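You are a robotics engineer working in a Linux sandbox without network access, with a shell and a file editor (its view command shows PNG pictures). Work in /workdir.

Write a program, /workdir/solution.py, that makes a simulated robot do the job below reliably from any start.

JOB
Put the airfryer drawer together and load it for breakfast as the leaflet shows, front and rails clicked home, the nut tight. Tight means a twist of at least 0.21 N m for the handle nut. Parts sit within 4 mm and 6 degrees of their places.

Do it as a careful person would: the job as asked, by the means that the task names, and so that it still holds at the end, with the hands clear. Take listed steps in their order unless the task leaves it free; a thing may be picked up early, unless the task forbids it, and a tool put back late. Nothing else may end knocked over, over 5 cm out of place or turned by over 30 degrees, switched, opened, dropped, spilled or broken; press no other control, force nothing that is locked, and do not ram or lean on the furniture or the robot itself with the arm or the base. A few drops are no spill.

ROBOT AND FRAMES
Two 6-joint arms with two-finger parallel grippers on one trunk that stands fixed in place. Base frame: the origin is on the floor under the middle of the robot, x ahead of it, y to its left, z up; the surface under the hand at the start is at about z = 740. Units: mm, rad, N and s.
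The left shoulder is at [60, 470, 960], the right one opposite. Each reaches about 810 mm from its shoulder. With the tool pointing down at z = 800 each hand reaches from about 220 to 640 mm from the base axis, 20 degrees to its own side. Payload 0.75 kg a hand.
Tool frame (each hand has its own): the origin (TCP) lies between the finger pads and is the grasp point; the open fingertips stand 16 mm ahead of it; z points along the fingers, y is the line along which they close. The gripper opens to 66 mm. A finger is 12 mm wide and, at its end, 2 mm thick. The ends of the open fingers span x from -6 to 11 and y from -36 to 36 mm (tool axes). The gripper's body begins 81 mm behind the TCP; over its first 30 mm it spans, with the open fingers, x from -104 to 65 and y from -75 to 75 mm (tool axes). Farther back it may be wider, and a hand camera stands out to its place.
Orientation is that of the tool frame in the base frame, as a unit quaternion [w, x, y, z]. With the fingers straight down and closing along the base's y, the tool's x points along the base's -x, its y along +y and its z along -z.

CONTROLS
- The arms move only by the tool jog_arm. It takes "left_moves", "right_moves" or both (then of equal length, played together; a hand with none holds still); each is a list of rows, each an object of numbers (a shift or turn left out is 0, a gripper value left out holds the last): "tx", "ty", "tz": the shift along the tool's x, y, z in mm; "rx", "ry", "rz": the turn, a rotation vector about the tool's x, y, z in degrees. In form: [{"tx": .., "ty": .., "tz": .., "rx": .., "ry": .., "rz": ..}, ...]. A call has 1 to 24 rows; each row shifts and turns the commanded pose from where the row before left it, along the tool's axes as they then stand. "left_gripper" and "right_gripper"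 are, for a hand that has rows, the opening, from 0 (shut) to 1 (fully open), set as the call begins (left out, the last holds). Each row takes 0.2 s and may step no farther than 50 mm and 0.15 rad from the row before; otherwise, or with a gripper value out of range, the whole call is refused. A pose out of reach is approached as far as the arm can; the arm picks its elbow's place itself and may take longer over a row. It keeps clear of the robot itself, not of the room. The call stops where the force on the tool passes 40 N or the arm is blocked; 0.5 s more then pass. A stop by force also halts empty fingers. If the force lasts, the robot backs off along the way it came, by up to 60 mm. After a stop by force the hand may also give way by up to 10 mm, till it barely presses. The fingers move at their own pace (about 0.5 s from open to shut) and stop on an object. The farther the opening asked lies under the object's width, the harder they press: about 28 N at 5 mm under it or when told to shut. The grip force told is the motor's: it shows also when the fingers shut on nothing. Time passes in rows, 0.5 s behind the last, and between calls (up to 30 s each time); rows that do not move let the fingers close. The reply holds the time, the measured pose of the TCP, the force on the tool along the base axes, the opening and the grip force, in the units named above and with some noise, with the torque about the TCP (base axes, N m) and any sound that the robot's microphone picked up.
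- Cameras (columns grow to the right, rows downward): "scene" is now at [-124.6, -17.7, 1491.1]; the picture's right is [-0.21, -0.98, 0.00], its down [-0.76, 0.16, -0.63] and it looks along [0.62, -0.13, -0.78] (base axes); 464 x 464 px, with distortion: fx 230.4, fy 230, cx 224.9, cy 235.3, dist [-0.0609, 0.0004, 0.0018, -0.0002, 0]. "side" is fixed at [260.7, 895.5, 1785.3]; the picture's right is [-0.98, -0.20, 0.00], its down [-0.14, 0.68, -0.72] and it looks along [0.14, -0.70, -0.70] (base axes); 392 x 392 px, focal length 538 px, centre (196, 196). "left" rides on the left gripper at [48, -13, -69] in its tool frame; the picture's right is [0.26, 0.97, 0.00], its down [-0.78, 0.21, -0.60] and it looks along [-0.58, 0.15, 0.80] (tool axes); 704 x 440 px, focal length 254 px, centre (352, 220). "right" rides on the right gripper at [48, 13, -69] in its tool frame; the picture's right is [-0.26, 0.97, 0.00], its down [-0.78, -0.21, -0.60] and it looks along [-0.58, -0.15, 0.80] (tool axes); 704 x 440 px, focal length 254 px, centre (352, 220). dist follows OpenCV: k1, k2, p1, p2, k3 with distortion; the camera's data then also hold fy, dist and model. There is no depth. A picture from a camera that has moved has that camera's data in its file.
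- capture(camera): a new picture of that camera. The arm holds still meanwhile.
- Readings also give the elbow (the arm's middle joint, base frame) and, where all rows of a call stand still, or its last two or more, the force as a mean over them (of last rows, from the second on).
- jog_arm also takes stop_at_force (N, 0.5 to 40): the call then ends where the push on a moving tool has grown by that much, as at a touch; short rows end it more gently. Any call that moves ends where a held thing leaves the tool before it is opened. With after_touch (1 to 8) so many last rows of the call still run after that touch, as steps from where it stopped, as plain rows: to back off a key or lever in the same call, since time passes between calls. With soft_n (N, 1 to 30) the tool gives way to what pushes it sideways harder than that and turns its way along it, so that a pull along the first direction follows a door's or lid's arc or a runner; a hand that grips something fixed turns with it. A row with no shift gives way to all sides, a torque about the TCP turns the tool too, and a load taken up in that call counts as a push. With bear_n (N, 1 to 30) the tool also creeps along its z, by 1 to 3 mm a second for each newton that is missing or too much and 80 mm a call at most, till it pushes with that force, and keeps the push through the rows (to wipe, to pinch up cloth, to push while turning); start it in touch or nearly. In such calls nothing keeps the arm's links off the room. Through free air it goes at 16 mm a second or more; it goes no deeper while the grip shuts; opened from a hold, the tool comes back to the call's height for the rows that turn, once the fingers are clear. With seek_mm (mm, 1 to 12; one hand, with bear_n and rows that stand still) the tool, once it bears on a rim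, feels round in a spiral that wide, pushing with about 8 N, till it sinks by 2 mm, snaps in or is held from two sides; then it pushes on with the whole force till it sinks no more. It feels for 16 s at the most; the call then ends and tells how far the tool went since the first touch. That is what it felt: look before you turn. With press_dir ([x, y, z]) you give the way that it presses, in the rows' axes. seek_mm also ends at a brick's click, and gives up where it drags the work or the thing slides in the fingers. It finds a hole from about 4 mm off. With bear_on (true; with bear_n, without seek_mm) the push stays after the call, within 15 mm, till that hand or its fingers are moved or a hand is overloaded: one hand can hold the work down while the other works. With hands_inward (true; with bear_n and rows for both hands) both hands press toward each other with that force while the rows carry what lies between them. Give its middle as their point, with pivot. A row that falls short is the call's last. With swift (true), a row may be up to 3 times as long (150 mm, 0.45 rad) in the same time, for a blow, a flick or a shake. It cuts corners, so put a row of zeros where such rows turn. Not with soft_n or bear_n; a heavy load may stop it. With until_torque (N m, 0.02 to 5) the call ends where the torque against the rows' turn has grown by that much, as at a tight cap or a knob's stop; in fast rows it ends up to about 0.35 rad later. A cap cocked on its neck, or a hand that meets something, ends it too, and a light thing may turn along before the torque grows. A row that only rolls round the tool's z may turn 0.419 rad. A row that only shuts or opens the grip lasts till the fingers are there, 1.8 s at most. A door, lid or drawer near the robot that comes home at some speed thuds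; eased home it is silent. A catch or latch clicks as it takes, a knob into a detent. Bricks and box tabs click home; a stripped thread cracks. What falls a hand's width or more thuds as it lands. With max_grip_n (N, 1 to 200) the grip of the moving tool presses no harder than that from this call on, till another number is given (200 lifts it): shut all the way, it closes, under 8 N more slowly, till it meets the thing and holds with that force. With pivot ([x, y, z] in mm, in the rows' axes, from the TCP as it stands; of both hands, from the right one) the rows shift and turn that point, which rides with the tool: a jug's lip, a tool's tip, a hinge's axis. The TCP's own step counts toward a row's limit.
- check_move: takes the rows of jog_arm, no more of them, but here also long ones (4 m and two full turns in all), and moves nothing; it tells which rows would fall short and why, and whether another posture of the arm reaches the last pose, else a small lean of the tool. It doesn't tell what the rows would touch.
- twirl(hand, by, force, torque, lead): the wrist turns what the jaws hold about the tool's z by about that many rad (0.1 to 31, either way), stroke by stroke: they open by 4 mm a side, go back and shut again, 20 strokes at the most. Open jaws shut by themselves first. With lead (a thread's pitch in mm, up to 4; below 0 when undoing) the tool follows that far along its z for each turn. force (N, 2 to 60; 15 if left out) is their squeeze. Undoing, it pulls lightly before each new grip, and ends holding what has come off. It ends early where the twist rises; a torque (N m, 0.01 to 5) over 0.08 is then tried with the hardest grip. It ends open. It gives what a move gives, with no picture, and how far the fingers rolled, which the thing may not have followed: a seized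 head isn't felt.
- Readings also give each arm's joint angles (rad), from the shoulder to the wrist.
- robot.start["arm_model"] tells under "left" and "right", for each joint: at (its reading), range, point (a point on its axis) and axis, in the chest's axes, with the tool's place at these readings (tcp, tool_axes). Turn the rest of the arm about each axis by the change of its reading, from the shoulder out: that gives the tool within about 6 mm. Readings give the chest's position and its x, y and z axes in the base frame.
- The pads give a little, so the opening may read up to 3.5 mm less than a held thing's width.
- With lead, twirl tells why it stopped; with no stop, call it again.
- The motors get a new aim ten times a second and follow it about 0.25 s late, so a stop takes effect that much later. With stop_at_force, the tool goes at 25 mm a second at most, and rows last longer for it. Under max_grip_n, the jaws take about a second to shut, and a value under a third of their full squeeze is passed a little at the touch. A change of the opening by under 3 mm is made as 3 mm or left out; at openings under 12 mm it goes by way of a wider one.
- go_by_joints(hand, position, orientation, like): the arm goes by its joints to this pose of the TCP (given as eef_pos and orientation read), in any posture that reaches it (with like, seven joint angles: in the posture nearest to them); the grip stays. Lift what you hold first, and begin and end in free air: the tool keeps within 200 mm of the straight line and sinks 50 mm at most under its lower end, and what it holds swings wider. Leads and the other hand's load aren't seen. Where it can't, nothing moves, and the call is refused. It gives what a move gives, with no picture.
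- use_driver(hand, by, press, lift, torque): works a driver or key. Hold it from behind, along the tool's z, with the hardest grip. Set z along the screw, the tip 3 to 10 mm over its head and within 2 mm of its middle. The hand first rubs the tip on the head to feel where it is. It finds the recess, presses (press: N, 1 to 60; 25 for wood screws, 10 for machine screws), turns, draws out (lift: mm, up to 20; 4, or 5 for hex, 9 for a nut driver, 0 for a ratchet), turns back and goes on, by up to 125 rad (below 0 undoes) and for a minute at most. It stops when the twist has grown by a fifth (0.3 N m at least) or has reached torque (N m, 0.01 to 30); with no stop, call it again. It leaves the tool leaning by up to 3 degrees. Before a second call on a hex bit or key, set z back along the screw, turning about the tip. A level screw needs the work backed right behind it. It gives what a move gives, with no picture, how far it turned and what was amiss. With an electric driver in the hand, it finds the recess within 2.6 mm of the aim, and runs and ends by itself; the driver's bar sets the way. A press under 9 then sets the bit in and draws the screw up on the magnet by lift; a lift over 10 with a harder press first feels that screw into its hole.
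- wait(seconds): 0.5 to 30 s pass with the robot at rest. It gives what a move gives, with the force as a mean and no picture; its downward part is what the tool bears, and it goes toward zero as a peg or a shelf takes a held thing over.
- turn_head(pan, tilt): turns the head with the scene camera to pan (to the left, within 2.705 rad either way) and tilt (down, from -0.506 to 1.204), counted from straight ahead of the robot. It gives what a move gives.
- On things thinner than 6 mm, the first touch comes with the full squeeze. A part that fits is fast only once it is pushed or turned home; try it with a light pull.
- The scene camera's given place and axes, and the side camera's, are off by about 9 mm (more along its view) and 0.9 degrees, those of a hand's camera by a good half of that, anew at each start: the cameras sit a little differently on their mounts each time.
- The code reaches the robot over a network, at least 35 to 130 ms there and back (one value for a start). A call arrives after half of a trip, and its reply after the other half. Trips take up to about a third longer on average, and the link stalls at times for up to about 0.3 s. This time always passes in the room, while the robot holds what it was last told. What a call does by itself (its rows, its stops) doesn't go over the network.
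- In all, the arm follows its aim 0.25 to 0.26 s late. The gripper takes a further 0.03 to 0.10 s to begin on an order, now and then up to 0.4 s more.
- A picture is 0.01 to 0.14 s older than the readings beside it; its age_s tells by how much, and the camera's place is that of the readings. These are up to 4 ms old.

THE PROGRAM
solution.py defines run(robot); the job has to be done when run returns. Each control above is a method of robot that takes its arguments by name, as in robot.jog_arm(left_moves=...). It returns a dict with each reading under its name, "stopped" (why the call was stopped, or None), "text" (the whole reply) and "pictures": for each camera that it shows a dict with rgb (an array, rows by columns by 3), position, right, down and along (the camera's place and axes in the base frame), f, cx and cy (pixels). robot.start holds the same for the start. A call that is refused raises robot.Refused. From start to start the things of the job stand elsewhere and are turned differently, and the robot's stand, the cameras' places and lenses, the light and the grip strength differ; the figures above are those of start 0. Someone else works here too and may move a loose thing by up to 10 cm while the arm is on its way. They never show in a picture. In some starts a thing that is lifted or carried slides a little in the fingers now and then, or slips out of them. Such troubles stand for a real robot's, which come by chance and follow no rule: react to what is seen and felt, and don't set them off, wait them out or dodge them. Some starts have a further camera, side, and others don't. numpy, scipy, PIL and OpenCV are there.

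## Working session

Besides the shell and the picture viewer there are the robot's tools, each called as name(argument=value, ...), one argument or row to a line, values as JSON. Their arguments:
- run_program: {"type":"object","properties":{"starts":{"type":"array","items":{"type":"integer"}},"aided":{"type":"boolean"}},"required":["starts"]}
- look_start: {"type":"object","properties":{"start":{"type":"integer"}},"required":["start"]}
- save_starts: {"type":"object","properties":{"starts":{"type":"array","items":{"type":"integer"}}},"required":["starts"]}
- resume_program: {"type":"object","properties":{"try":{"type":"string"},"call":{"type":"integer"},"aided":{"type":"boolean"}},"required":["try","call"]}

Start 0 reads:
clock: 0.0
left_eef_pos: [284.3, 53.1, 1041.4]
left_orientation: [-0.006, 0.001, 1.0, 0.01]
left_wrist_force: [0.3, -0.4, 0.4]
left_wrist_torque: [-0.02, -0.01, 0.0]
left_grip_width: 66.1
left_grip_force: 0.1
left_joint angles: [1.077, 0.435, 0.0, 1.023, 0.002, 1.709, 1.073]
left_elbow: [144.9, 311.1, 1207.1]
right_eef_pos: [352.6, -223.0, 1028.2]
right_orientation: [-0.007, -0.002, 1.0, -0.005]
right_wrist_force: [-0.2, -0.6, -0.1]
right_wrist_torque: [-0.02, 0.0, -0.02]
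right_grip_width: 66.1
right_grip_force: 0.1
right_joint angles: [0.7, 0.094, 0.0, 1.56, 0.002, 1.506, 0.695]
right_elbow: [126.9, -414.0, 1253.1]
chest position: [-0.0, 0.0, 959.9]
chest axes: [[1.0, 0.0004, 0.0], [-0.0004, 1.0, 0.0], [0.0, 0.0, 1.0]]
head pan, tilt: [-0.211, 0.887]
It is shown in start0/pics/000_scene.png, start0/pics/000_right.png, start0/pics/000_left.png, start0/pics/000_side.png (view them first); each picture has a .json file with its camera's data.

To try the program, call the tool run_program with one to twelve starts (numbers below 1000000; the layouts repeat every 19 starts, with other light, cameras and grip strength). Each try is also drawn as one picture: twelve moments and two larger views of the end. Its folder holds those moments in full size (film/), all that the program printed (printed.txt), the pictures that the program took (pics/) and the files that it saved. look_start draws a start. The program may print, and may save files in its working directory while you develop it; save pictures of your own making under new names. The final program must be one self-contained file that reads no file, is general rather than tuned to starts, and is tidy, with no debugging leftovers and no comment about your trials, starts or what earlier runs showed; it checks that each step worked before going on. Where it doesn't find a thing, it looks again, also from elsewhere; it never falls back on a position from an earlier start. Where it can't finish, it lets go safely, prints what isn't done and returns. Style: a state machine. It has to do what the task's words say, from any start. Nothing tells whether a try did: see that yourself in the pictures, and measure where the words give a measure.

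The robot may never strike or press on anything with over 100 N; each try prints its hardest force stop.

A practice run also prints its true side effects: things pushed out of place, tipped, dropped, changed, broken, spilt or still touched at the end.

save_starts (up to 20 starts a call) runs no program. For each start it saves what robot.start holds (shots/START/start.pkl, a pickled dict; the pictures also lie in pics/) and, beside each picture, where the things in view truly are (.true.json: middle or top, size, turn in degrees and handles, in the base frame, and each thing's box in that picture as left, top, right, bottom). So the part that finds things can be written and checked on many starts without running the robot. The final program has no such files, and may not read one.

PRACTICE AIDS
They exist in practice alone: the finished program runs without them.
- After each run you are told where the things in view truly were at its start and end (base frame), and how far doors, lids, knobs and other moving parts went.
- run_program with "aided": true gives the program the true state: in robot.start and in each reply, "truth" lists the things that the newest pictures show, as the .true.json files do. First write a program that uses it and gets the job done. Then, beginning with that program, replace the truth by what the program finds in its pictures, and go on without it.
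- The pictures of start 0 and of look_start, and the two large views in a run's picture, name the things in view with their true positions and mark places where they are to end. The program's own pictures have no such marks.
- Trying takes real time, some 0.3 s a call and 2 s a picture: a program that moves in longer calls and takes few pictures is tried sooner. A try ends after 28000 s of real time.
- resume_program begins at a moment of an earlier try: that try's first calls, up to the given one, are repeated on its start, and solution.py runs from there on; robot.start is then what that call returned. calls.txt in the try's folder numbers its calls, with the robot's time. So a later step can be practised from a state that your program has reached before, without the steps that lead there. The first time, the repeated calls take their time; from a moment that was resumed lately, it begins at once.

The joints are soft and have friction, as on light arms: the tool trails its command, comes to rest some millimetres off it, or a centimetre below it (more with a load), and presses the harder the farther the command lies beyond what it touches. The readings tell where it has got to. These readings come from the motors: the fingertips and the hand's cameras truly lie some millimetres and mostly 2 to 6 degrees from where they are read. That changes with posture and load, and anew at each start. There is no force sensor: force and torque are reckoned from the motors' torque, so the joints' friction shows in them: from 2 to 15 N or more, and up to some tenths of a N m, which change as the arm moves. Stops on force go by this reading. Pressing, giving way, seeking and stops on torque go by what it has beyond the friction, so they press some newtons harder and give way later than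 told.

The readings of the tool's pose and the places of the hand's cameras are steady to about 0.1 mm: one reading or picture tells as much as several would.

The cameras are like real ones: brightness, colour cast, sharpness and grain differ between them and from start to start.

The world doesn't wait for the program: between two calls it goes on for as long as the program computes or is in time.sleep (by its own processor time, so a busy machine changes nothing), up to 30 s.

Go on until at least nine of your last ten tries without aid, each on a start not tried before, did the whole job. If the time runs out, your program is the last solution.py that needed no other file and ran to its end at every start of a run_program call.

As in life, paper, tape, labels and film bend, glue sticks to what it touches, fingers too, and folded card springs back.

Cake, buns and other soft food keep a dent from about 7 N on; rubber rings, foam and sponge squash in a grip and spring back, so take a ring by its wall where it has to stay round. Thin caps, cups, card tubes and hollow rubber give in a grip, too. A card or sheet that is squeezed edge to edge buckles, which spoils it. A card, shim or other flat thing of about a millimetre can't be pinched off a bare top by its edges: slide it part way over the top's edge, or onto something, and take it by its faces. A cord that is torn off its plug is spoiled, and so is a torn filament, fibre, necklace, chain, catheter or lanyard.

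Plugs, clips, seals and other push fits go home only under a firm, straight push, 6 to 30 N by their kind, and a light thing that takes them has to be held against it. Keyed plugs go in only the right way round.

```bash
cd /workdir; ls -laR . | head -50; cat start0/pics/*.json; nproc; free -g; python3 -c "import cv2, scipy, numpy; print(cv2.__version__, scipy.__version__, numpy.__version__)"; pip list 2>/dev/null
```

```text
.:
total 16
drwxr-xr-x  4 agent agent 4096 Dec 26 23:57 .
drwxr-xr-x 22 root  root  4096 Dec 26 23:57 ..
drwxr-xr-x  2 agent agent 4096 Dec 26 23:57 pics
drwxr-xr-x  3 agent agent 4096 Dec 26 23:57 start0

./pics:
total 8
drwxr-xr-x 2 agent agent 4096 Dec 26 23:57 .
drwxr-xr-x 4 agent agent 4096 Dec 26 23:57 ..

./start0:
total 12
drwxr-xr-x 3 agent agent 4096 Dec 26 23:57 .
drwxr-xr-x 4 agent agent 4096 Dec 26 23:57 ..
drwxr-xr-x 2 agent agent 4096 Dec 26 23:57 pics

./start0/pics:
total 1324
drwxr-xr-x 2 agent agent   4096 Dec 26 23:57 .
drwxr-xr-x 3 agent agent   4096 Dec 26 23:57 ..
-rw-r--r-- 1 agent agent    195 Jan  1  1970 000_left.json
-rw-r--r-- 1 agent agent 392280 Jan  1  1970 000_left.png
-rw-r--r-- 1 agent agent    197 Jan  1  1970 000_right.json
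-rw-r--r-- 1 agent agent 361569 Jan  1  1970 000_right.png
-rw-r--r-- 1 agent agent    277 Jan  1  1970 000_scene.json
-rw-r--r-- 1 agent agent 302578 Jan  1  1970 000_scene.png
-rw-r--r-- 1 agent agent    197 Jan  1  1970 000_side.json
-rw-r--r-- 1 agent agent 269286 Jan  1  1970 000_side.png
{"position": [237.0, 39.1, 1111.1], "right": [-0.2546, 0.9668, 0.0231], "down": [0.7833, 0.1921, 0.5912], "along": [0.5671, 0.1685, -0.8062], "f": 254.5, "cx": 352.0, "cy": 220.0, "age_s": 0.027}{"position": [306.4, -210.5, 1097.9], "right": [0.25, 0.9682, -0.0144], "down": [0.7858, -0.1942, 0.5872], "along": [0.5657, -0.1581, -0.8093], "f": 254.5, "cx": 352.0, "cy": 220.0, "age_s": 0.027}{"position": [-124.6, -17.7, 1491.1], "right": [-0.2092, -0.9779, 0.0], "down": [-0.7582, 0.1622, -0.6316], "along": [0.6176, -0.1322, -0.7753], "f": 230.4, "cx": 224.9, "cy": 235.3, "fy": 230.0, "dist": [-0.0609, 0.0004, 0.0018, -0.0002, 0], "model": "radial", "age_s": 0.032}{"position": [260.7, 895.5, 1785.3], "right": [-0.9804, -0.1969, 0.0], "down": [-0.1374, 0.6838, -0.7166], "along": [0.1411, -0.7026, -0.6975], "f": 538.5, "cx": 196.0, "cy": 196.0, "age_s": 0.026}2
               total        used        free      shared  buff/cache   available
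Mem:               3           0           3           0           0           3
Swap:              0           0           0
4.12.0 1.16.1 2.3.5
```

View /workdir/start0/pics/000_scene.png

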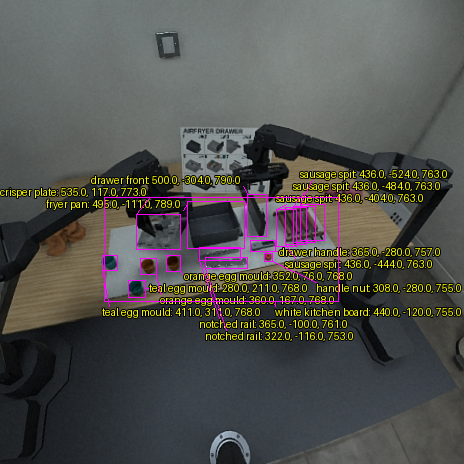

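View /workdir/start0/pics/000_right.png

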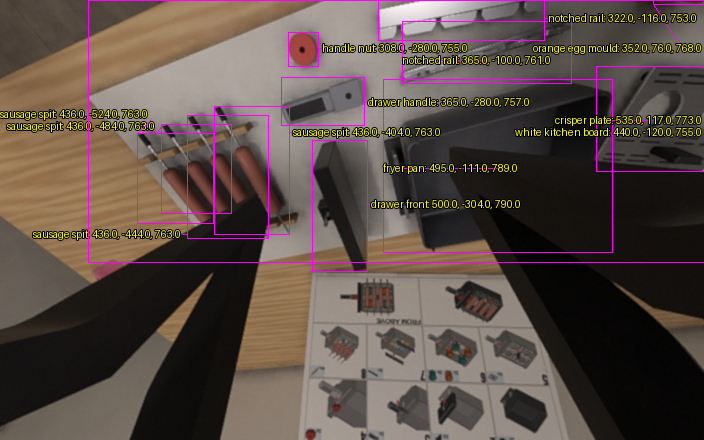

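View /workdir/start0/pics/000_left.png

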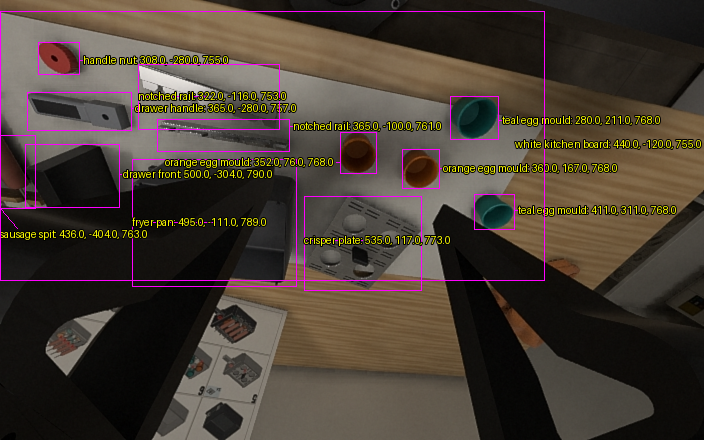

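View /workdir/start0/pics/000_side.png

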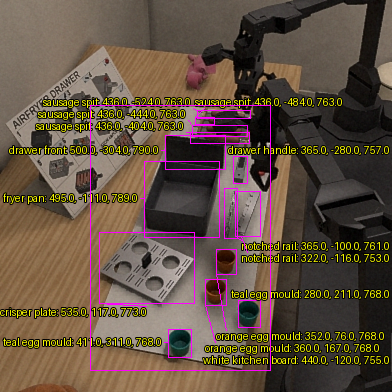

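save_starts(
  starts=[0,1,2,3,4,5,6,7,8,9,10,11,12,13,14,15,16,17,18],
)

```text
shots/0: start.pkl, pics/000_scene.true.json, pics/000_right.true.json, pics/000_left.true.json, pics/000_side.true.json
shots/1: start.pkl, pics/000_scene.true.json, pics/000_right.true.json, pics/000_left.true.json, pics/000_side.true.json
shots/2: start.pkl, pics/000_scene.true.json, pics/000_right.true.json, pics/000_left.true.json, pics/000_side.true.json
shots/3: start.pkl, pics/000_scene.true.json, pics/000_right.true.json, pics/000_left.true.json, pics/000_side.true.json
shots/4: start.pkl, pics/000_scene.true.json, pics/000_right.true.json, pics/000_left.true.json, pics/000_side.true.json
shots/5: start.pkl, pics/000_scene.true.json, pics/000_right.true.json, pics/000_left.true.json, pics/000_side.true.json
shots/6: start.pkl, pics/000_scene.true.json, pics/000_right.true.json, pics/000_left.true.json, pics/000_side.true.json
shots/7: start.pkl, pics/000_scene.true.json, pics/000_right.true.json, pics/000_left.true.json, pics/000_side.true.json
shots/8: start.pkl, pics/000_scene.true.json, pics/000_right.true.json, pics/000_left.true.json, pics/000_side.true.json
shots/9: start.pkl, pics/000_scene.true.json, pics/000_right.true.json, pics/000_left.true.json, pics/000_side.true.json
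shots/10: start.pkl, pics/000_scene.true.json, pics/000_right.true.json, pics/000_left.true.json, pics/000_side.true.json
shots/11: start.pkl, pics/000_scene.true.json, pics/000_right.true.json, pics/000_left.true.json, pics/000_side.true.json
shots/12: start.pkl, pics/000_scene.true.json, pics/000_right.true.json, pics/000_left.true.json, pics/000_side.true.json
shots/13: start.pkl, pics/000_scene.true.json, pics/000_right.true.json, pics/000_left.true.json, pics/000_side.true.json
shots/14: start.pkl, pics/000_scene.true.json, pics/000_right.true.json, pics/000_left.true.json, pics/000_side.true.json
shots/15: start.pkl, pics/000_scene.true.json, pics/000_right.true.json, pics/000_left.true.json, pics/000_side.true.json
shots/16: start.pkl, pics/000_scene.true.json, pics/000_right.true.json, pics/000_left.true.json, pics/000_side.true.json
shots/17: start.pkl, pics/000_scene.true.json, pics/000_right.true.json, pics/000_left.true.json, pics/000_side.true.json
shots/18: start.pkl, pics/000_scene.true.json, pics/000_right.true.json, pics/000_left.true.json, pics/000_side.true.json
```

```bash
cd /workdir; ls shots/0 shots/0/pics; cat shots/0/pics/000_scene.true.json; python3 -c "
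import pickle
d=pickle.load(open('shots/0/start.pkl','rb'))
for k,v in d.items():
    if k!='pictures': print(k, v)
for k,v in d['pictures'].items(): print(k,{a:(b if a!='rgb' else b.shape) for a,b in v.items()})
"
```

```text
shots/0:
pics
start.pkl

shots/0/pics:
000_left.json
000_left.png
000_left.true.json
000_right.json
000_right.png
000_right.true.json
000_scene.json
000_scene.png
000_scene.true.json
000_side.json
000_side.png
000_side.true.json
{"time_s": 0.0, "things": [{"name": "fryer pan", "centre": [495.0, -111.0, 789.0], "size": [213.0, 160.0, 83.0], "yaw": -90.0, "tilt": 0, "foot_top_z": [748.0, 831.0], "box": [187, 201, 244, 248]}, {"name": "drawer handle", "centre": [365.0, -280.0, 757.0], "size": [100.0, 28.0, 18.0], "yaw": -90.0, "tilt": 0, "foot_top_z": [748.0, 766.0], "box": [250, 240, 275, 251]}, {"name": "crisper plate", "centre": [535.0, 117.0, 773.0], "size": [176.0, 146.0, 50.0], "yaw": -19.0, "tilt": 0, "foot_top_z": [748.0, 798.0], "box": [136, 214, 180, 249]}, {"name": "teal egg mould", "centre": [280.0, 211.0, 768.0], "size": [48.0, 47.0, 40.0], "yaw": -127.0, "tilt": 0, "foot_top_z": [748.0, 788.0], "box": [128, 280, 145, 297]}, {"name": "orange egg mould", "centre": [352.0, 76.0, 768.0], "size": [48.0, 47.0, 40.0], "yaw": -170.0, "tilt": 0, "foot_top_z": [748.0, 788.0], "box": [166, 255, 180, 271]}, {"name": "orange egg mould", "centre": [360.0, 167.0, 768.0], "size": [48.0, 47.0, 40.0], "yaw": 88.0, "tilt": 0, "foot_top_z": [748.0, 788.0], "box": [140, 258, 156, 274]}, {"name": "teal egg mould", "centre": [411.0, 311.0, 768.0], "size": [48.0, 47.0, 40.0], "yaw": 70.0, "tilt": 0, "foot_top_z": [748.0, 788.0], "box": [102, 255, 117, 270]}, {"name": "sausage spit", "centre": [436.0, -404.0, 763.0], "size": [22.0, 208.0, 22.0], "yaw": -90.0, "tilt":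 11, "foot_top_z": [750.0, 776.0], "box": [276, 209, 296, 246]}, {"name": "sausage spit", "centre": [436.0, -444.0, 763.0], "size": [22.0, 208.0, 22.0], "yaw": -90.0, "tilt": 11, "foot_top_z": [750.0, 776.0], "box": [285, 207, 306, 244]}, {"name": "sausage spit", "centre": [436.0, -484.0, 763.0], "size": [22.0, 208.0, 22.0], "yaw": -90.0, "tilt": 11, "foot_top_z": [750.0, 776.0], "box": [293, 206, 315, 242]}, {"name": "sausage spit", "centre": [436.0, -524.0, 763.0], "size": [22.0, 208.0, 22.0], "yaw": -90.0, "tilt": 11, "foot_top_z": [750.0, 776.0], "box": [300, 204, 324, 240]}, {"name": "drawer front", "centre": [500.0, -304.0, 790.0], "size": [48.0, 170.0, 84.0], "yaw": -90.0, "tilt": 0, "foot_top_z": [748.0, 832.0], "box": [247, 194, 266, 236]}, {"name": "handle nut", "centre": [308.0, -280.0, 755.0], "size": [29.0, 29.0, 15.0], "yaw": -90.0, "tilt": 0, "foot_top_z": [748.0, 763.0], "box": [264, 253, 272, 261]}, {"name": "notched rail", "centre": [365.0, -100.0, 761.0], "size": [160.0, 11.0, 26.0], "yaw": -90.0, "tilt": 0, "foot_top_z": [748.0, 774.0], "box": [199, 247, 240, 260]}, {"name": "notched rail", "centre": [322.0, -116.0, 753.0], "size": [160.0, 11.0, 26.0], "yaw": 82.0, "tilt": 90, "foot_top_z": [748.0, 759.0], "box": [205, 257, 247, 268]}, {"name": "white kitchen board", "centre": [440.0, -120.0, 755.0], "size": [900.0, 330.0, 31.0], "yaw": -90.0, "tilt": 0, "foot_top_z": [740.0, 771.0], "box": [104, 197, 338, 301]}]}stopped None
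text clock: 0.0
left_eef_pos: [284.3, 53.1, 1041.4]
left_orientation: [-0.006, 0.001, 1.0, 0.01]
left_wrist_force: [0.3, -0.4, 0.4]
left_wrist_torque: [-0.02, -0.01, 0.0]
left_grip_width: 66.1
left_grip_force: 0.1
left_joint angles: [1.077, 0.435, 0.0, 1.023, 0.002, 1.709, 1.073]
left_elbow: [144.9, 311.1, 1207.1]
right_eef_pos: [352.6, -223.0, 1028.2]
right_orientation: [-0.007, -0.002, 1.0, -0.005]
right_wrist_force: [-0.2, -0.6, -0.1]
right_wrist_torque: [-0.02, 0.0, -0.02]
right_grip_width: 66.1
right_grip_force: 0.1
right_joint angles: [0.7, 0.094, 0.0, 1.56, 0.002, 1.506, 0.695]
right_elbow: [126.9, -414.0, 1253.1]
chest position: [-0.0, 0.0, 959.9]
chest axes: [[1.0, 0.0004, 0.0], [-0.0004, 1.0, 0.0], [0.0, 0.0, 1.0]]
head pan, tilt: [-0.211, 0.887]
clock 0.0
left_eef_pos [284.3, 53.1, 1041.4]
left_orientation [-0.006, 0.001, 1.0, 0.01]
left_wrist_force [0.3, -0.4, 0.4]
left_wrist_torque [-0.02, -0.01, 0.0]
left_grip_width 66.1
left_grip_force 0.1
left_joint angles [1.077, 0.435, 0.0, 1.023, 0.002, 1.709, 1.073]
left_elbow [144.9, 311.1, 1207.1]
right_eef_pos [352.6, -223.0, 1028.2]
right_orientation [-0.007, -0.002, 1.0, -0.005]
right_wrist_force [-0.2, -0.6, -0.1]
right_wrist_torque [-0.02, 0.0, -0.02]
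right_grip_width 66.1
right_grip_force 0.1
right_joint angles [0.7, 0.094, 0.0, 1.56, 0.002, 1.506, 0.695]
right_elbow [126.9, -414.0, 1253.1]
chest position [-0.0, 0.0, 959.9]
chest axes [[1.0, 0.0004, 0.0], [-0.0004, 1.0, 0.0], [0.0, 0.0, 1.0]]
head pan, tilt [-0.211, 0.887]
arm_model {'left': {'at': [1.07687, 0.43441, 0.0, 1.02276, 0.0014, 1.70868, 1.07373], 'range': [[-3.05433, 3.05433], [-1.81514, 1.22173], [0.0, 0.0], [0.03491, 3.10669], [-3.05433, 3.05433], [-1.8326, 2.19911], [-3.05433, 3.05433]], 'point': [[60.0, 470.0, -48.1], [60.0, 470.0, 0.0], [60.0, 470.0, 0.0], [145.5, 311.3, 247.1], [239.7, 136.3, 269.8], [286.8, 48.8, 281.1], [285.4, 51.0, 176.4]], 'axis': [[0.0, 0.0, -1.0], [0.8805, 0.4741, 0.0], [0.0, 0.0, 0.0], [0.8805, 0.4741, 0.0], [-0.471, 0.8748, -0.1135], [0.8806, 0.474, -0.0014], [0.0127, -0.0206, 0.9997]], 'slides': [False, False, False, False, False, False, False], 'tcp': [284.3, 52.9, 81.4], 'tool_axes': [[-0.9999, 0.0024, 0.0119], [0.0027, 0.9998, 0.0205], [-0.0119, 0.0206, -0.9997]]}, 'right': {'at': [0.69953, 0.09442, 0.0, 1.55998, 0.00122, 1.50639, 0.69412], 'range': [[-3.05433, 3.05433], [-1.81514, 1.22173], [0.0, 0.0], [0.03491, 3.10669], [-3.05433, 3.05433], [-1.8326, 2.19911], [-3.05433, 3.05433]], 'point': [[60.0, -470.0, -48.0], [60.0, -470.0, 0.0], [60.0, -470.0, 0.0], [127.0, -413.6, 293.1], [279.5, -285.3, 276.4], [355.7, -221.1, 268.0], [354.1, -222.3, 163.3]], 'axis': [[0.0, 0.0, 1.0], [-0.6439, 0.7651, 0.0], [0.0, 0.0, 0.0], [-0.6439, 0.7651, 0.0], [0.7624, 0.6417, -0.0835], [-0.6438, 0.7652, 0.0013], [-0.0154, -0.0113, -0.9998]], 'slides': [False, False, False, False, False, False, False], 'tcp': [352.7, -223.4, 68.3], 'tool_axes': [[-0.9999, -0.0046, 0.0147], [-0.0048, 0.9999, -0.0112], [-0.0146, -0.0113, -0.9998]]}}
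scene {'position': array([-124.6,  -17.7, 1491.1]), 'right': array([-0.2092, -0.9779,  0.    ]), 'down': array([-0.7582,  0.1622, -0.6316]), 'along': array([ 0.6176, -0.1322, -0.7753]), 'f': 230.4, 'cx': 224.9, 'cy': 235.3, 'fy': 230.0, 'dist': array([-0.0609,  0.0004,  0.0018, -0.0002,  0.    ]), 'model': 'radial', 'age_s': 0.032, 'rgb': (464, 464, 3)}
right {'position': array([ 306.4, -210.5, 1097.9]), 'right': array([ 0.25  ,  0.9682, -0.0144]), 'down': array([ 0.7858, -0.1942,  0.5872]), 'along': array([ 0.5657, -0.1581, -0.8093]), 'f': 254.5, 'cx': 352.0, 'cy': 220.0, 'age_s': 0.027, 'rgb': (440, 704, 3)}
left {'position': array([ 237. ,   39.1, 1111.1]), 'right': array([-0.2546,  0.9668,  0.0231]), 'down': array([0.7833, 0.1921, 0.5912]), 'along': array([ 0.5671,  0.1685, -0.8062]), 'f': 254.5, 'cx': 352.0, 'cy': 220.0, 'age_s': 0.027, 'rgb': (440, 704, 3)}
side {'position': array([ 260.7,  895.5, 1785.3]), 'right': array([-0.9804, -0.1969,  0.    ]), 'down': array([-0.1374,  0.6838, -0.7166]), 'along': array([ 0.1411, -0.7026, -0.6975]), 'f': 538.5, 'cx': 196.0, 'cy': 196.0, 'age_s': 0.026, 'rgb': (392, 392, 3)}
```

```bash
cd /workdir; python3 -c "
import json,glob
for s in range(19):
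    d=json.load(open(f'shots/{s}/pics/000_scene.true.json'))
    import pickle
    st=pickle.load(open(f'shots/{s}/start.pkl','rb'))
    print('== ',s, list(st['pictures']), st['left_eef_pos'], st['right_eef_pos'], st['chest position'], st['head pan, tilt'])
    print('   '+'; '.join(f\"{t['name'].split()[-1] if 'mould' not in t['name'] else t['name'][:4]} {[int(x) for x in t['centre']]} {int(t['yaw'])}/{t['tilt']}\" for t in d['things']))
"
mkdir -p view; python3 -c "
from PIL import Image
ims=[Image.open(f'shots/{s}/pics/000_scene.png').crop((70,110,400,340)) for s in range(19)]
W=Image.new('RGB',(330*4,230*5))
for i,m in enumerate(ims): W.paste(m,((i%4)*330,(i//4)*230))
W.save('view/all_scene.png')
"
```

```text
==  0 ['scene', 'right', 'left', 'side'] [284.3, 53.1, 1041.4] [352.6, -223.0, 1028.2] [-0.0, 0.0, 959.9] [-0.211, 0.887]
   pan [495, -111, 789] -90/0; handle [365, -280, 757] -90/0; plate [535, 117, 773] -19/0; teal [280, 211, 768] -127/0; oran [352, 76, 768] -170/0; oran [360, 167, 768] 88/0; teal [411, 311, 768] 70/0; spit [436, -404, 763] -90/11; spit [436, -444, 763] -90/11; spit [436, -484, 763] -90/11; spit [436, -524, 763] -90/11; front [500, -304, 790] -90/0; nut [308, -280, 755] -90/0; rail [365, -100, 761] -90/0; rail [322, -116, 753] 82/90; board [440, -120, 755] -90/0
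==  1 ['scene', 'right', 'left', 'side'] [337.7, 103.4, 1021.3] [306.7, -177.1, 1104.7] [-0.1, 0.0, 960.1] [0.01, 0.955]
   pan [545, -61, 789] -90/0; handle [415, -230, 757] -90/0; plate [559, 236, 773] 88/0; teal [330, 223, 768] 18/0; oran [330, 355, 768] 148/0; oran [406, 274, 768] -96/0; teal [504, 490, 760] 124/0; spit [486, -355, 763] -90/11; spit [486, -395, 763] -90/11; spit [486, -435, 763] -90/11; spit [486, -475, 763] -90/11; front [550, -254, 790] -90/0; nut [371, -212, 755] -100/0; rail [415, -50, 761] -90/0; rail [363, -50, 761] -90/0; board [490, -70, 755] -90/0
==  2 ['scene', 'right', 'left', 'side'] [346.8, 64.1, 1024.9] [470.3, -370.5, 1012.1] [0.1, -0.1, 959.8] [-0.106, 0.883]
   pan [588, -123, 789] 131/0; handle [416, -290, 757] -88/0; plate [599, 175, 769] 176/3; teal [322, 49, 768] -21/0; oran [321, 221, 768] -70/0; oran [475, 300, 768] -176/0; teal [479, 380, 760] 146/0; spit [491, -413, 763] -88/11; spit [493, -453, 763] -88/11; spit [494, -493, 763] -88/11; spit [495, -533, 763] -88/11; front [552, -310, 790] -88/0; nut [343, -303, 755] 43/0; rail [411, -110, 761] -88/0; rail [359, -112, 761] -88/0; board [486, -128, 755] -88/0
==  3 ['scene', 'right', 'left', 'side'] [338.3, 103.2, 1004.0] [318.1, -154.0, 1061.7] [0.0, -0.0, 959.9] [-0.152, 0.92]
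   pan [623, -132, 789] 96/0; handle [315, -375, 755] 106/14; plate [589, 145, 773] 146/0; teal [360, 281, 768] 158/0; oran [327, 155, 768] 35/0; oran [409, 185, 768] 164/0; teal [482, 335, 768] -140/0; spit [486, -398, 763] -90/11; spit [486, -438, 763] -90/11; spit [486, -478, 763] -90/11; spit [486, -518, 763] -90/11; front [550, -297, 790] -90/0; nut [358, -273, 755] -90/0; rail [414, -93, 761] -90/0; rail [355, -78, 753] -100/90; board [489, -113, 755] -90/0
==  4 ['scene', 'right', 'left', 'side'] [348.0, 57.9, 1008.9] [313.3, -163.4, 1069.5] [0.0, -0.1, 959.9] [-0.093, 0.911]
   pan [495, -111, 789] -90/0; handle [365, -280, 757] -90/0; plate [545, 127, 773] -69/0; teal [277, 242, 768] 124/0; oran [298, 123, 768] -108/0; oran [355, 205, 768] -90/0; teal [472, 381, 760] -95/0; spit [436, -404, 763] -90/11; spit [436, -444, 763] -90/11; spit [436, -484, 763] -90/11; spit [436, -524, 763] -90/11; front [500, -304, 790] -90/0; nut [308, -280, 755] -90/0; rail [365, -100, 761] -90/0; rail [313, -100, 761] -90/0; board [440, -120, 755] -90/0
==  5 ['scene', 'right', 'left', 'side'] [320.2, 150.0, 1052.2] [367.4, -197.9, 1000.5] [0.0, -0.0, 960.1] [0.017, 1.014]
   pan [538, -15, 789] 178/0; handle [437, -258, 757] -4/0; plate [570, 361, 769] -29/4; teal [466, 156, 768] -66/0; oran [325, 323, 768] 121/0; oran [401, 306, 768] -91/0; teal [402, 386, 768] -91/0; spit [476, -304, 763] -91/11; spit [475, -344, 763] -91/11; spit [475, -384, 763] -91/11; spit [474, -424, 763] -91/11; front [541, -204, 790] -91/0; nut [330, -175, 755] 89/0; rail [408, 1, 761] -91/0; rail [343, 5, 753] -90/90; board [482, -20, 755] -91/0
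==  6 ['scene', 'right', 'left', 'side'] [283.6, 55.5, 1054.6] [366.6, -269.1, 1060.7] [-0.0, 0.1, 960.2] [-0.14, 0.777]
   pan [558, -153, 789] -86/0; handle [404, -287, 757] -89/0; plate [584, 121, 773] 152/0; teal [393, 85, 768] -9/0; oran [326, 31, 768] -97/0; oran [459, 333, 766] -20/26; teal [520, 368, 760] -153/0; spit [477, -410, 763] -89/11; spit [478, -450, 763] -89/11; spit [478, -490, 763] -89/11; spit [479, -530, 763] -89/11; front [539, -309, 790] -89/0; nut [355, -296, 755] 78/0; rail [401, -107, 761] -89/0; rail [349, -108, 761] -89/0; board [476, -126, 755] -89/0
==  7 ['scene', 'right', 'left', 'side'] [351.1, 38.4, 1016.2] [381.7, -272.3, 1050.1] [0.2, -0.1, 960.0] [-0.155, 0.827]
   pan [590, -210, 789] -163/0; handle [415, -330, 757] -90/0; plate [623, 112, 769] -105/4; teal [386, 294, 765] -38/18; oran [315, 60, 766] 121/22; oran [485, 294, 765] -70/17; teal [407, 151, 768] -33/0; spit [486, -455, 763] -90/11; spit [486, -495, 763] -90/11; spit [486, -535, 763] -90/11; spit [486, -575, 763] -90/11; front [550, -354, 790] -90/0; nut [358, -330, 755] -90/0; rail [403, -139, 753] 87/90; rail [363, -150, 761] -90/0; board [490, -170, 755] -90/0
==  8 ['scene', 'right', 'left', 'side'] [396.0, 210.7, 1010.1] [277.5, -79.6, 1059.0] [0.0, -0.1, 960.2] [0.037, 0.979]
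   pan [610, 56, 789] -102/0; handle [351, -220, 757] 176/0; plate [572, 382, 773] 82/0; teal [327, 328, 768] 30/0; oran [365, 179, 768] 87/0; oran [405, 341, 768] -91/0; teal [428, 534, 760] -120/0; spit [474, -270, 763] -91/11; spit [473, -310, 763] -91/11; spit [472, -350, 763] -91/11; spit [472, -390, 763] -91/11; front [540, -170, 790] -91/0; nut [349, -143, 755] -91/0; rail [409, 36, 761] -91/0; rail [357, 37, 761] -91/0; board [484, 15, 755] -91/0
==  9 ['scene', 'right', 'left', 'side'] [342.4, 84.4, 973.8] [300.1, -187.2, 1103.5] [0.2, 0.0, 960.1] [-0.124, 0.744]
   pan [615, -111, 789] 108/0; handle [348, -358, 757] -1/0; plate [638, 199, 769] -99/4; teal [441, 40, 768] 4/0; oran [332, 278, 768] 92/0; oran [503, 308, 768] 113/0; teal [431, 299, 768] 75/0; spit [486, -404, 763] -90/11; spit [486, -444, 763] -90/11; spit [486, -484, 763] -90/11; spit [486, -524, 763] -90/11; front [550, -304, 790] -90/0; nut [358, -280, 755] -90/0; rail [415, -100, 761] -90/0; rail [365, -82, 753] 76/90; board [490, -120, 755] -90/0
==  10 ['scene', 'right', 'left', 'side'] [336.5, 107.3, 974.5] [301.1, -185.9, 1079.1] [-0.0, 0.1, 960.0] [-0.061, 1.03]
   pan [545, -69, 789] 60/0; handle [265, -385, 754] 91/23; plate [534, 286, 773] -49/0; teal [277, 139, 768] 36/0; oran [404, 125, 768] 133/0; oran [355, 255, 768] -90/0; teal [354, 377, 768] 105/0; spit [436, -355, 763] -90/11; spit [436, -395, 763] -90/11; spit [436, -435, 763] -90/11; spit [436, -475, 763] -90/11; front [500, -254, 790] -90/0; nut [294, -215, 755] -100/0; rail [365, -50, 761] -90/0; rail [313, -50, 761] -90/0; board [440, -70, 755] -90/0
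==  11 ['scene', 'right', 'left', 'side'] [377.7, 176.5, 975.2] [391.9, -141.4, 974.8] [0.0, -0.0, 959.9] [0.112, 0.764]
   pan [579, -33, 789] 72/0; handle [410, -162, 757] -77/0; plate [605, 207, 769] -7/3; teal [315, 184, 766] -6/23; oran [313, 411, 765] -103/20; oran [491, 523, 760] -116/0; teal [439, 396, 768] -94/0; spit [486, -305, 763] -90/11; spit [486, -345, 763] -90/11; spit [486, -385, 763] -90/11; spit [486, -425, 763] -90/11; front [550, -204, 790] -90/0; nut [358, -180, 755] -90/0; rail [433, 11, 753] 97/90; rail [363, 0, 761] -90/0; board [490, -20, 755] -90/0
==  12 ['scene', 'right', 'left', 'side'] [336.7, 106.7, 997.2] [307.2, -175.9, 1080.4] [0.0, 0.1, 959.9] [-0.033, 0.773]
   pan [541, 19, 789] -177/0; handle [370, -171, 757] -91/0; plate [554, 221, 769] -9/3; teal [328, 142, 768] 63/0; oran [301, 223, 768] -25/0; oran [495, 402, 768] 163/0; teal [356, 320, 768] 120/0; spit [440, -297, 763] -91/11; spit [439, -337, 763] -91/11; spit [439, -377, 763] -91/11; spit [438, -417, 763] -91/11; front [504, -197, 790] -91/0; nut [313, -171, 755] -91/0; rail [371, 9, 761] -91/0; rail [319, 9, 761] -91/0; board [446, -12, 755] -91/0
==  13 ['scene', 'right', 'left', 'side'] [347.2, 60.0, 973.3] [331.0, -255.1, 1105.2] [-0.0, 0.2, 960.1] [-0.105, 0.717]
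   pan [600, -136, 789] 168/0; handle [415, -280, 757] -90/0; plate [630, 116, 769] -106/4; teal [336, 220, 768] 70/0; oran [408, 70, 768] 82/0; oran [407, 349, 764] -180/14; teal [483, 289, 768] -96/0; spit [486, -404, 763] -90/11; spit [486, -444, 763] -90/11; spit [486, -484, 763] -90/11; spit [486, -524, 763] -90/11; front [550, -304, 790] -90/0; nut [366, -261, 755] 171/0; rail [415, -100, 761] -90/0; rail [363, -100, 761] -90/0; board [490, -120, 755] -90/0
==  14 ['scene', 'right', 'left', 'side'] [285.9, 38.9, 1053.1] [416.0, -330.9, 1045.6] [0.2, -0.1, 960.0] [-0.112, 0.777]
   pan [629, -145, 789] -89/0; handle [326, -423, 757] -52/0; plate [551, 189, 773] 61/0; teal [338, 88, 768] 131/0; oran [335, 186, 768] -38/0; oran [532, 384, 760] 96/0; teal [405, 285, 768] -90/0; spit [486, -405, 763] -90/11; spit [486, -445, 763] -90/11; spit [486, -485, 763] -90/11; spit [486, -525, 763] -90/11; front [550, -304, 790] -90/0; nut [358, -280, 755] -90/0; rail [415, -100, 761] -90/0; rail [363, -100, 761] -90/0; board [490, -120, 755] -90/0
==  15 ['scene', 'right', 'left', 'side'] [337.2, 103.4, 974.7] [377.1, -178.0, 996.8] [-0.0, 0.1, 959.9] [-0.021, 0.799]
   pan [572, -29, 789] 77/0; handle [305, -166, 749] 97/0; plate [590, 236, 773] -151/0; teal [341, 111, 768] -32/0; oran [357, 200, 768] 21/0; oran [397, 288, 768] -88/0; teal [444, 409, 768] 59/0; spit [495, -319, 763] -88/11; spit [496, -359, 763] -88/11; spit [498, -399, 763] -88/11; spit [499, -439, 763] -88/11; front [556, -217, 790] -88/0; nut [369, -216, 755] -102/0; rail [416, -17, 761] -88/0; rail [364, -18, 761] -88/0; board [491, -35, 755] -88/0
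==  16 ['scene', 'right', 'left', 'side'] [388.9, 278.5, 1037.3] [346.1, -61.5, 973.5] [0.1, 0.0, 960.0] [0.052, 0.885]
   pan [623, 130, 789] -88/0; handle [344, -271, 757] -70/0; plate [557, 341, 773] -89/0; teal [369, 229, 768] 3/0; oran [305, 411, 765] 9/16; oran [400, 403, 768] -89/0; teal [515, 483, 768] -18/0; spit [494, -205, 763] -89/11; spit [495, -245, 763] -89/11; spit [495, -285, 763] -89/11; spit [496, -325, 763] -89/11; front [545, -58, 772] 14/90; nut [363, -83, 755] -89/0; rail [411, 43, 753] -102/90; rail [365, 97, 761] -89/0; board [492, 80, 755] -89/0
==  17 ['scene', 'right', 'left', 'side'] [347.6, 64.5, 1024.6] [413.8, -264.2, 1005.0] [0.1, 0.2, 959.8] [-0.229, 0.873]
   pan [596, -104, 789] 0/0; handle [309, -408, 754] 77/12; plate [625, 154, 769] -97/4; teal [431, 60, 768] 56/0; oran [343, 130, 768] -17/0; oran [405, 205, 768] -90/0; teal [449, 297, 768] 129/0; spit [486, -405, 763] -90/11; spit [486, -445, 763] -90/11; spit [486, -485, 763] -90/11; spit [486, -525, 763] -90/11; front [550, -304, 790] -90/0; nut [358, -280, 755] -90/0; rail [415, -100, 761] -90/0; rail [363, -100, 761] -90/0; board [490, -120, 755] -90/0
==  18 ['scene', 'right', 'left', 'side'] [374.3, 186.4, 1003.6] [266.1, -113.5, 1069.4] [0.1, 0.1, 960.0] [0.089, 0.836]
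   pan [530, 47, 789] -175/0; handle [379, -145, 757] 75/0; plate [532, 285, 773] 74/0; teal [322, 217, 768] -106/0; oran [278, 443, 768] -2/0; oran [429, 483, 765] -144/20; teal [349, 426, 768] -89/0; spit [440, -263, 763] -89/11; spit [441, -303, 763] -89/11; spit [441, -343, 763] -89/11; spit [442, -383, 763] -89/11; front [503, -161, 790] -89/0; nut [310, -140, 755] -89/0; rail [365, 41, 761] -89/0; rail [313, 40, 761] -89/0; board [440, 22, 755] -89/0
```

View /workdir/view/all_scene.png

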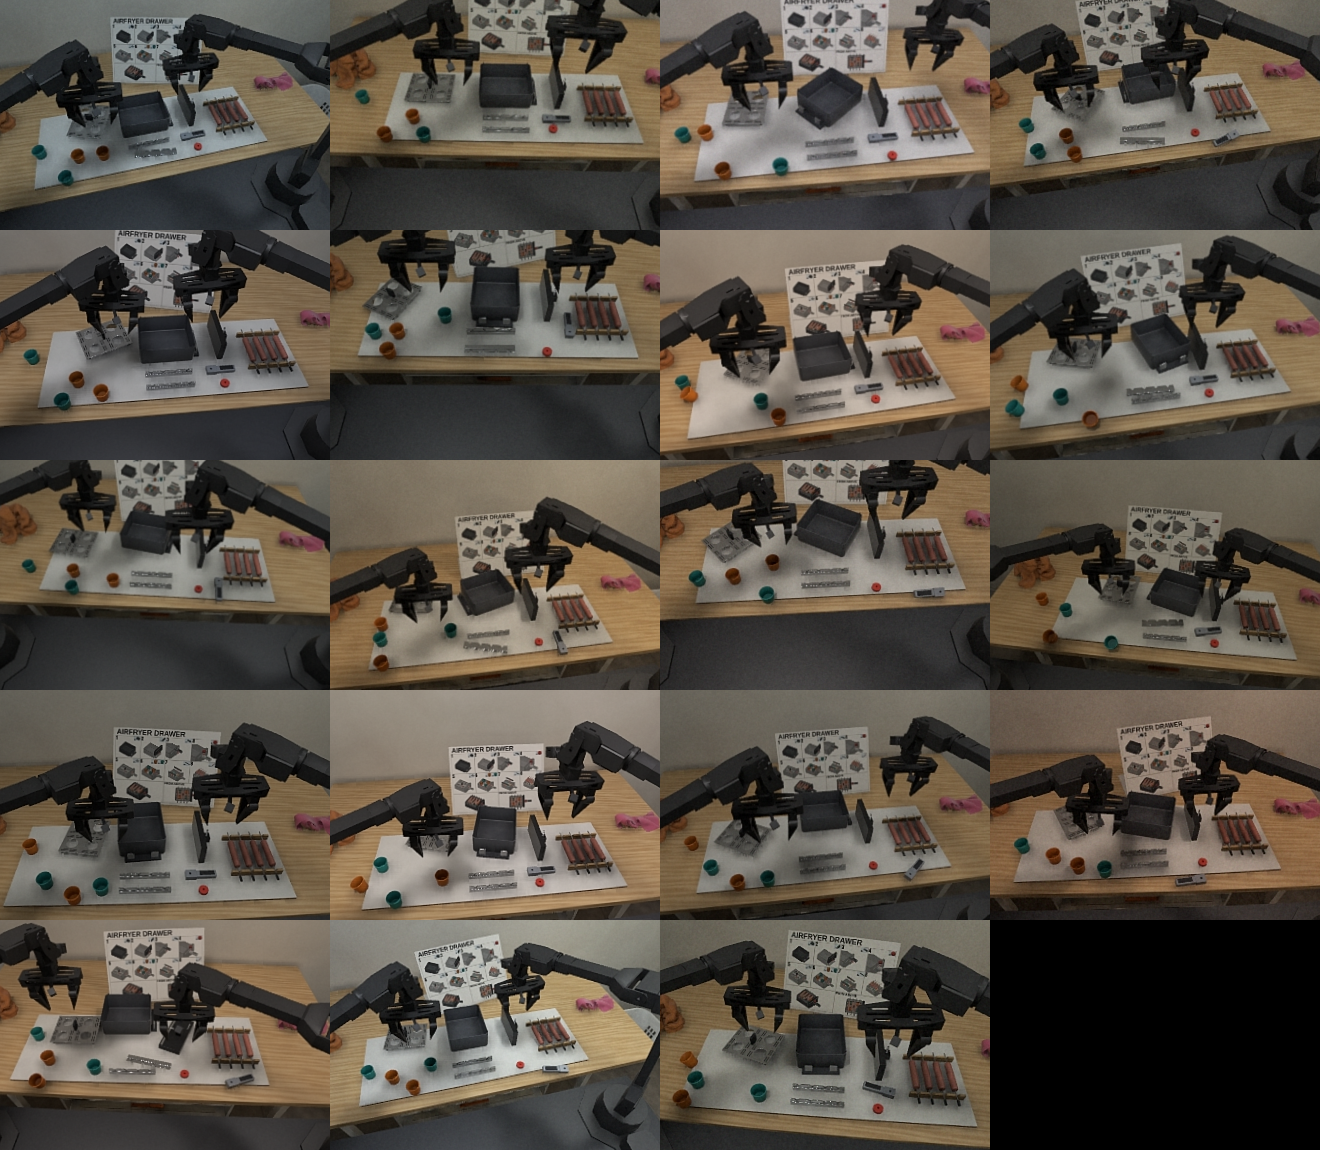

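```bash
cd /workdir; cat > solution.py <<'EOF'
import numpy as np, pickle, os, sys
from scipy.spatial.transform import Rotation as Rot
def q2R(q): return Rot.from_quat([q[1],q[2],q[3],q[0]]).as_matrix()
def R2q(R):
    q=Rot.from_matrix(R).as_quat(); return [float(q[3]),float(q[0]),float(q[1]),float(q[2])]
DOWN=np.diag([-1.,1,-1])
def Rz(a): return Rot.from_euler('z',a,degrees=True).as_matrix()
def Ry(a): return Rot.from_euler('y',a,degrees=True).as_matrix()
def Rx(a): return Rot.from_euler('x',a,degrees=True).as_matrix()
def run(robot):
    print(os.getcwd(), sys.version)
    print([a for a in dir(robot) if not a.startswith('_')])
    st=robot.start
    print(st.get('truth'))
    def go(h,p,R):
        try:
            r=robot.go_by_joints(hand=h,position=[float(x) for x in p],orientation=R2q(R))
            print(r['text'])
        except robot.Refused as e:
            print('refused',e)
    def cap(h):
        r=robot.capture(camera=h); print(r.keys()); print(r['text'])
    go('left',[300,300,1000],DOWN)
    for p,R in [([560,-150,1000],Ry(-10)@DOWN),([640,-130,960],Ry(-10)@DOWN),([660,-130,900],Ry(-20)@DOWN)]:
        go('right',p,R); cap('right')
    r=robot.jog_arm(right_moves=[{'tz':-20},{'tz':-20}]); print(r['text']); print(r['pictures'].keys())
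    r=robot.jog_arm(right_moves=[{'tz':0},{'tz':0}]); print(r['text'])
    r=robot.jog_arm(right_moves=[{'tz':0},{'tz':0}],right_gripper=0.0); print(r['text'])
    r=robot.check_move(right_moves=[{'tx':-300}]); print(r)
    cap('right')
    cap('scene')
EOF
```

```text
(no output)
```

run_program(
  starts=[0],
  aided=true,
)

```text
start 0: the program ran to its end; ended at 6 s after 13 calls; force stops 0; side effects: none; picture: runs/002_start0/film.png
truly, at the start (base frame, mm): fryer pan middle [495.0, -111.0, 789.0], turned -90.0 degrees; drawer handle middle [365.0, -280.0, 757.0], turned -90.0 degrees; crisper plate middle [535.0, 117.0, 773.0], turned -19.0 degrees; teal egg mould middle [280.0, 211.0, 768.0], turned -127.0 degrees; orange egg mould middle [352.0, 76.0, 768.0], turned -170.0 degrees; orange egg mould middle [360.0, 167.0, 768.0], turned 88.0 degrees; teal egg mould middle [411.0, 311.0, 768.0], turned 70.0 degrees; sausage spit middle [436.0, -404.0, 763.0], turned -90.0 degrees; sausage spit middle [436.0, -444.0, 763.0], turned -90.0 degrees; sausage spit middle [436.0, -484.0, 763.0], turned -90.0 degrees; sausage spit middle [436.0, -524.0, 763.0], turned -90.0 degrees; drawer front middle [500.0, -304.0, 790.0], turned -90.0 degrees; handle nut middle [308.0, -280.0, 755.0], turned -90.0 degrees; notched rail middle [365.0, -100.0, 761.0], turned -90.0 degrees; notched rail middle [322.0, -116.0, 753.0], turned 82.0 degrees; white kitchen board middle [440.0, -120.0, 755.0], turned -90.0 degrees
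truly, at the end (base frame, mm): fryer pan middle [495.0, -111.0, 789.0], turned -90.0 degrees; drawer handle middle [365.0, -280.0, 757.0], turned -90.0 degrees; crisper plate middle [535.0, 117.0, 773.0], turned -19.0 degrees; teal egg mould middle [280.0, 211.0, 768.0], turned -127.0 degrees; orange egg mould middle [352.0, 76.0, 768.0], turned -170.0 degrees; orange egg mould middle [360.0, 167.0, 768.0], turned 88.0 degrees; teal egg mould middle [411.0, 311.0, 768.0], turned 70.0 degrees; sausage spit middle [436.0, -404.0, 763.0], turned -90.0 degrees; sausage spit middle [436.0, -444.0, 763.0], turned -90.0 degrees; sausage spit middle [436.0, -484.0, 763.0], turned -90.0 degrees; sausage spit middle [436.0, -524.0, 763.0], turned -90.0 degrees; drawer front middle [500.0, -304.0, 790.0], turned -90.0 degrees; handle nut middle [308.0, -280.0, 755.0], turned -90.0 degrees; notched rail middle [365.0, -100.0, 761.0], turned -90.0 degrees; notched rail middle [322.0, -116.0, 753.0], turned 82.0 degrees; white kitchen board middle [440.0, -120.0, 755.0], turned -90.0 degrees
last pose from here)', 'truth': [{'name': 'fryer pan', 'centre': [495.0, -111.0, 789.0], 'size': [213.0, 160.0, 83.0], 'yaw': -90.0, 'tilt': 0, 'foot_top_z': [748.0, 831.0]}, {'name': 'drawer handle', 'centre': [365.0, -280.0, 757.0], 'size': [100.0, 28.0, 18.0], 'yaw': -90.0, 'tilt': 0, 'foot_top_z': [748.0, 766.0]}, {'name': 'crisper plate', 'centre': [535.0, 117.0, 773.0], 'size': [176.0, 146.0, 50.0], 'yaw': -19.0, 'tilt': 0, 'foot_top_z': [748.0, 798.0]}, {'name': 'teal egg mould', 'centre': [280.0, 211.0, 768.0], 'size': [48.0, 47.0, 40.0], 'yaw': -127.0, 'tilt': 0, 'foot_top_z': [748.0, 788.0]}, {'name': 'orange egg mould', 'centre': [352.0, 76.0, 768.0], 'size': [48.0, 47.0, 40.0], 'yaw':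 -170.0, 'tilt': 0, 'foot_top_z': [748.0, 788.0]}, {'name': 'orange egg mould', 'centre': [360.0, 167.0, 768.0], 'size': [48.0, 47.0, 40.0], 'yaw': 88.0, 'tilt': 0, 'foot_top_z': [748.0, 788.0]}, {'name': 'teal egg mould', 'centre': [411.0, 311.0, 768.0], 'size': [48.0, 47.0, 40.0], 'yaw': 70.0, 'tilt': 0, 'foot_top_z': [748.0, 788.0]}, {'name': 'sausage spit', 'centre': [436.0, -404.0, 763.0], 'size': [22.0, 208.0, 22.0], 'yaw': -90.0, 'tilt': 11, 'foot_top_z': [750.0, 776.0]}, {'name': 'sausage spit', 'centre': [436.0, -444.0, 763.0], 'size': [22.0, 208.0, 22.0], 'yaw': -90.0, 'tilt': 11, 'foot_top_z': [750.0, 776.0]}, {'name': 'sausage spit', 'centre': [436.0, -484.0, 763.0], 'size': [22.0, 208.0, 22.0], 'yaw': -90.0, 'tilt': 11, 'foot_top_z': [750.0, 776.0]}, {'name': 'sausage spit', 'centre': [436.0, -524.0, 763.0], 'size': [22.0, 208.0, 22.0], 'yaw': -90.0, 'tilt': 11, 'foot_top_z': [750.0, 776.0]}, {'name': 'drawer front', 'centre': [500.0, -304.0, 790.0], 'size': [48.0, 170.0, 84.0], 'yaw': -90.0, 'tilt': 0, 'foot_top_z': [748.0, 832.0]}, {'name': 'handle nut', 'centre': [308.0, -280.0, 755.0], 'size': [29.0, 29.0, 15.0], 'yaw': -90.0, 'tilt': 0, 'foot_top_z': [748.0, 763.0]}, {'name': 'notched rail', 'centre': [365.0, -100.0, 761.0], 'size': [160.0, 11.0, 26.0], 'yaw': -90.0, 'tilt': 0, 'foot_top_z': [748.0, 774.0]}, {'name': 'notched rail', 'centre': [322.0, -116.0, 753.0], 'size': [160.0, 11.0, 26.0], 'yaw': 82.0, 'tilt': 90, 'foot_top_z': [748.0, 759.0]}, {'name': 'white kitchen board', 'centre': [440.0, -120.0, 755.0], 'size': [900.0, 330.0, 31.0], 'yaw': -90.0, 'tilt': 0, 'foot_top_z': [740.0, 771.0]}], 'pictures': {}}
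dict_keys(['stopped', 'text', 'taken', 'truth', 'pictures'])
taken
dict_keys(['stopped', 'text', 'taken', 'truth', 'pictures'])
taken
```

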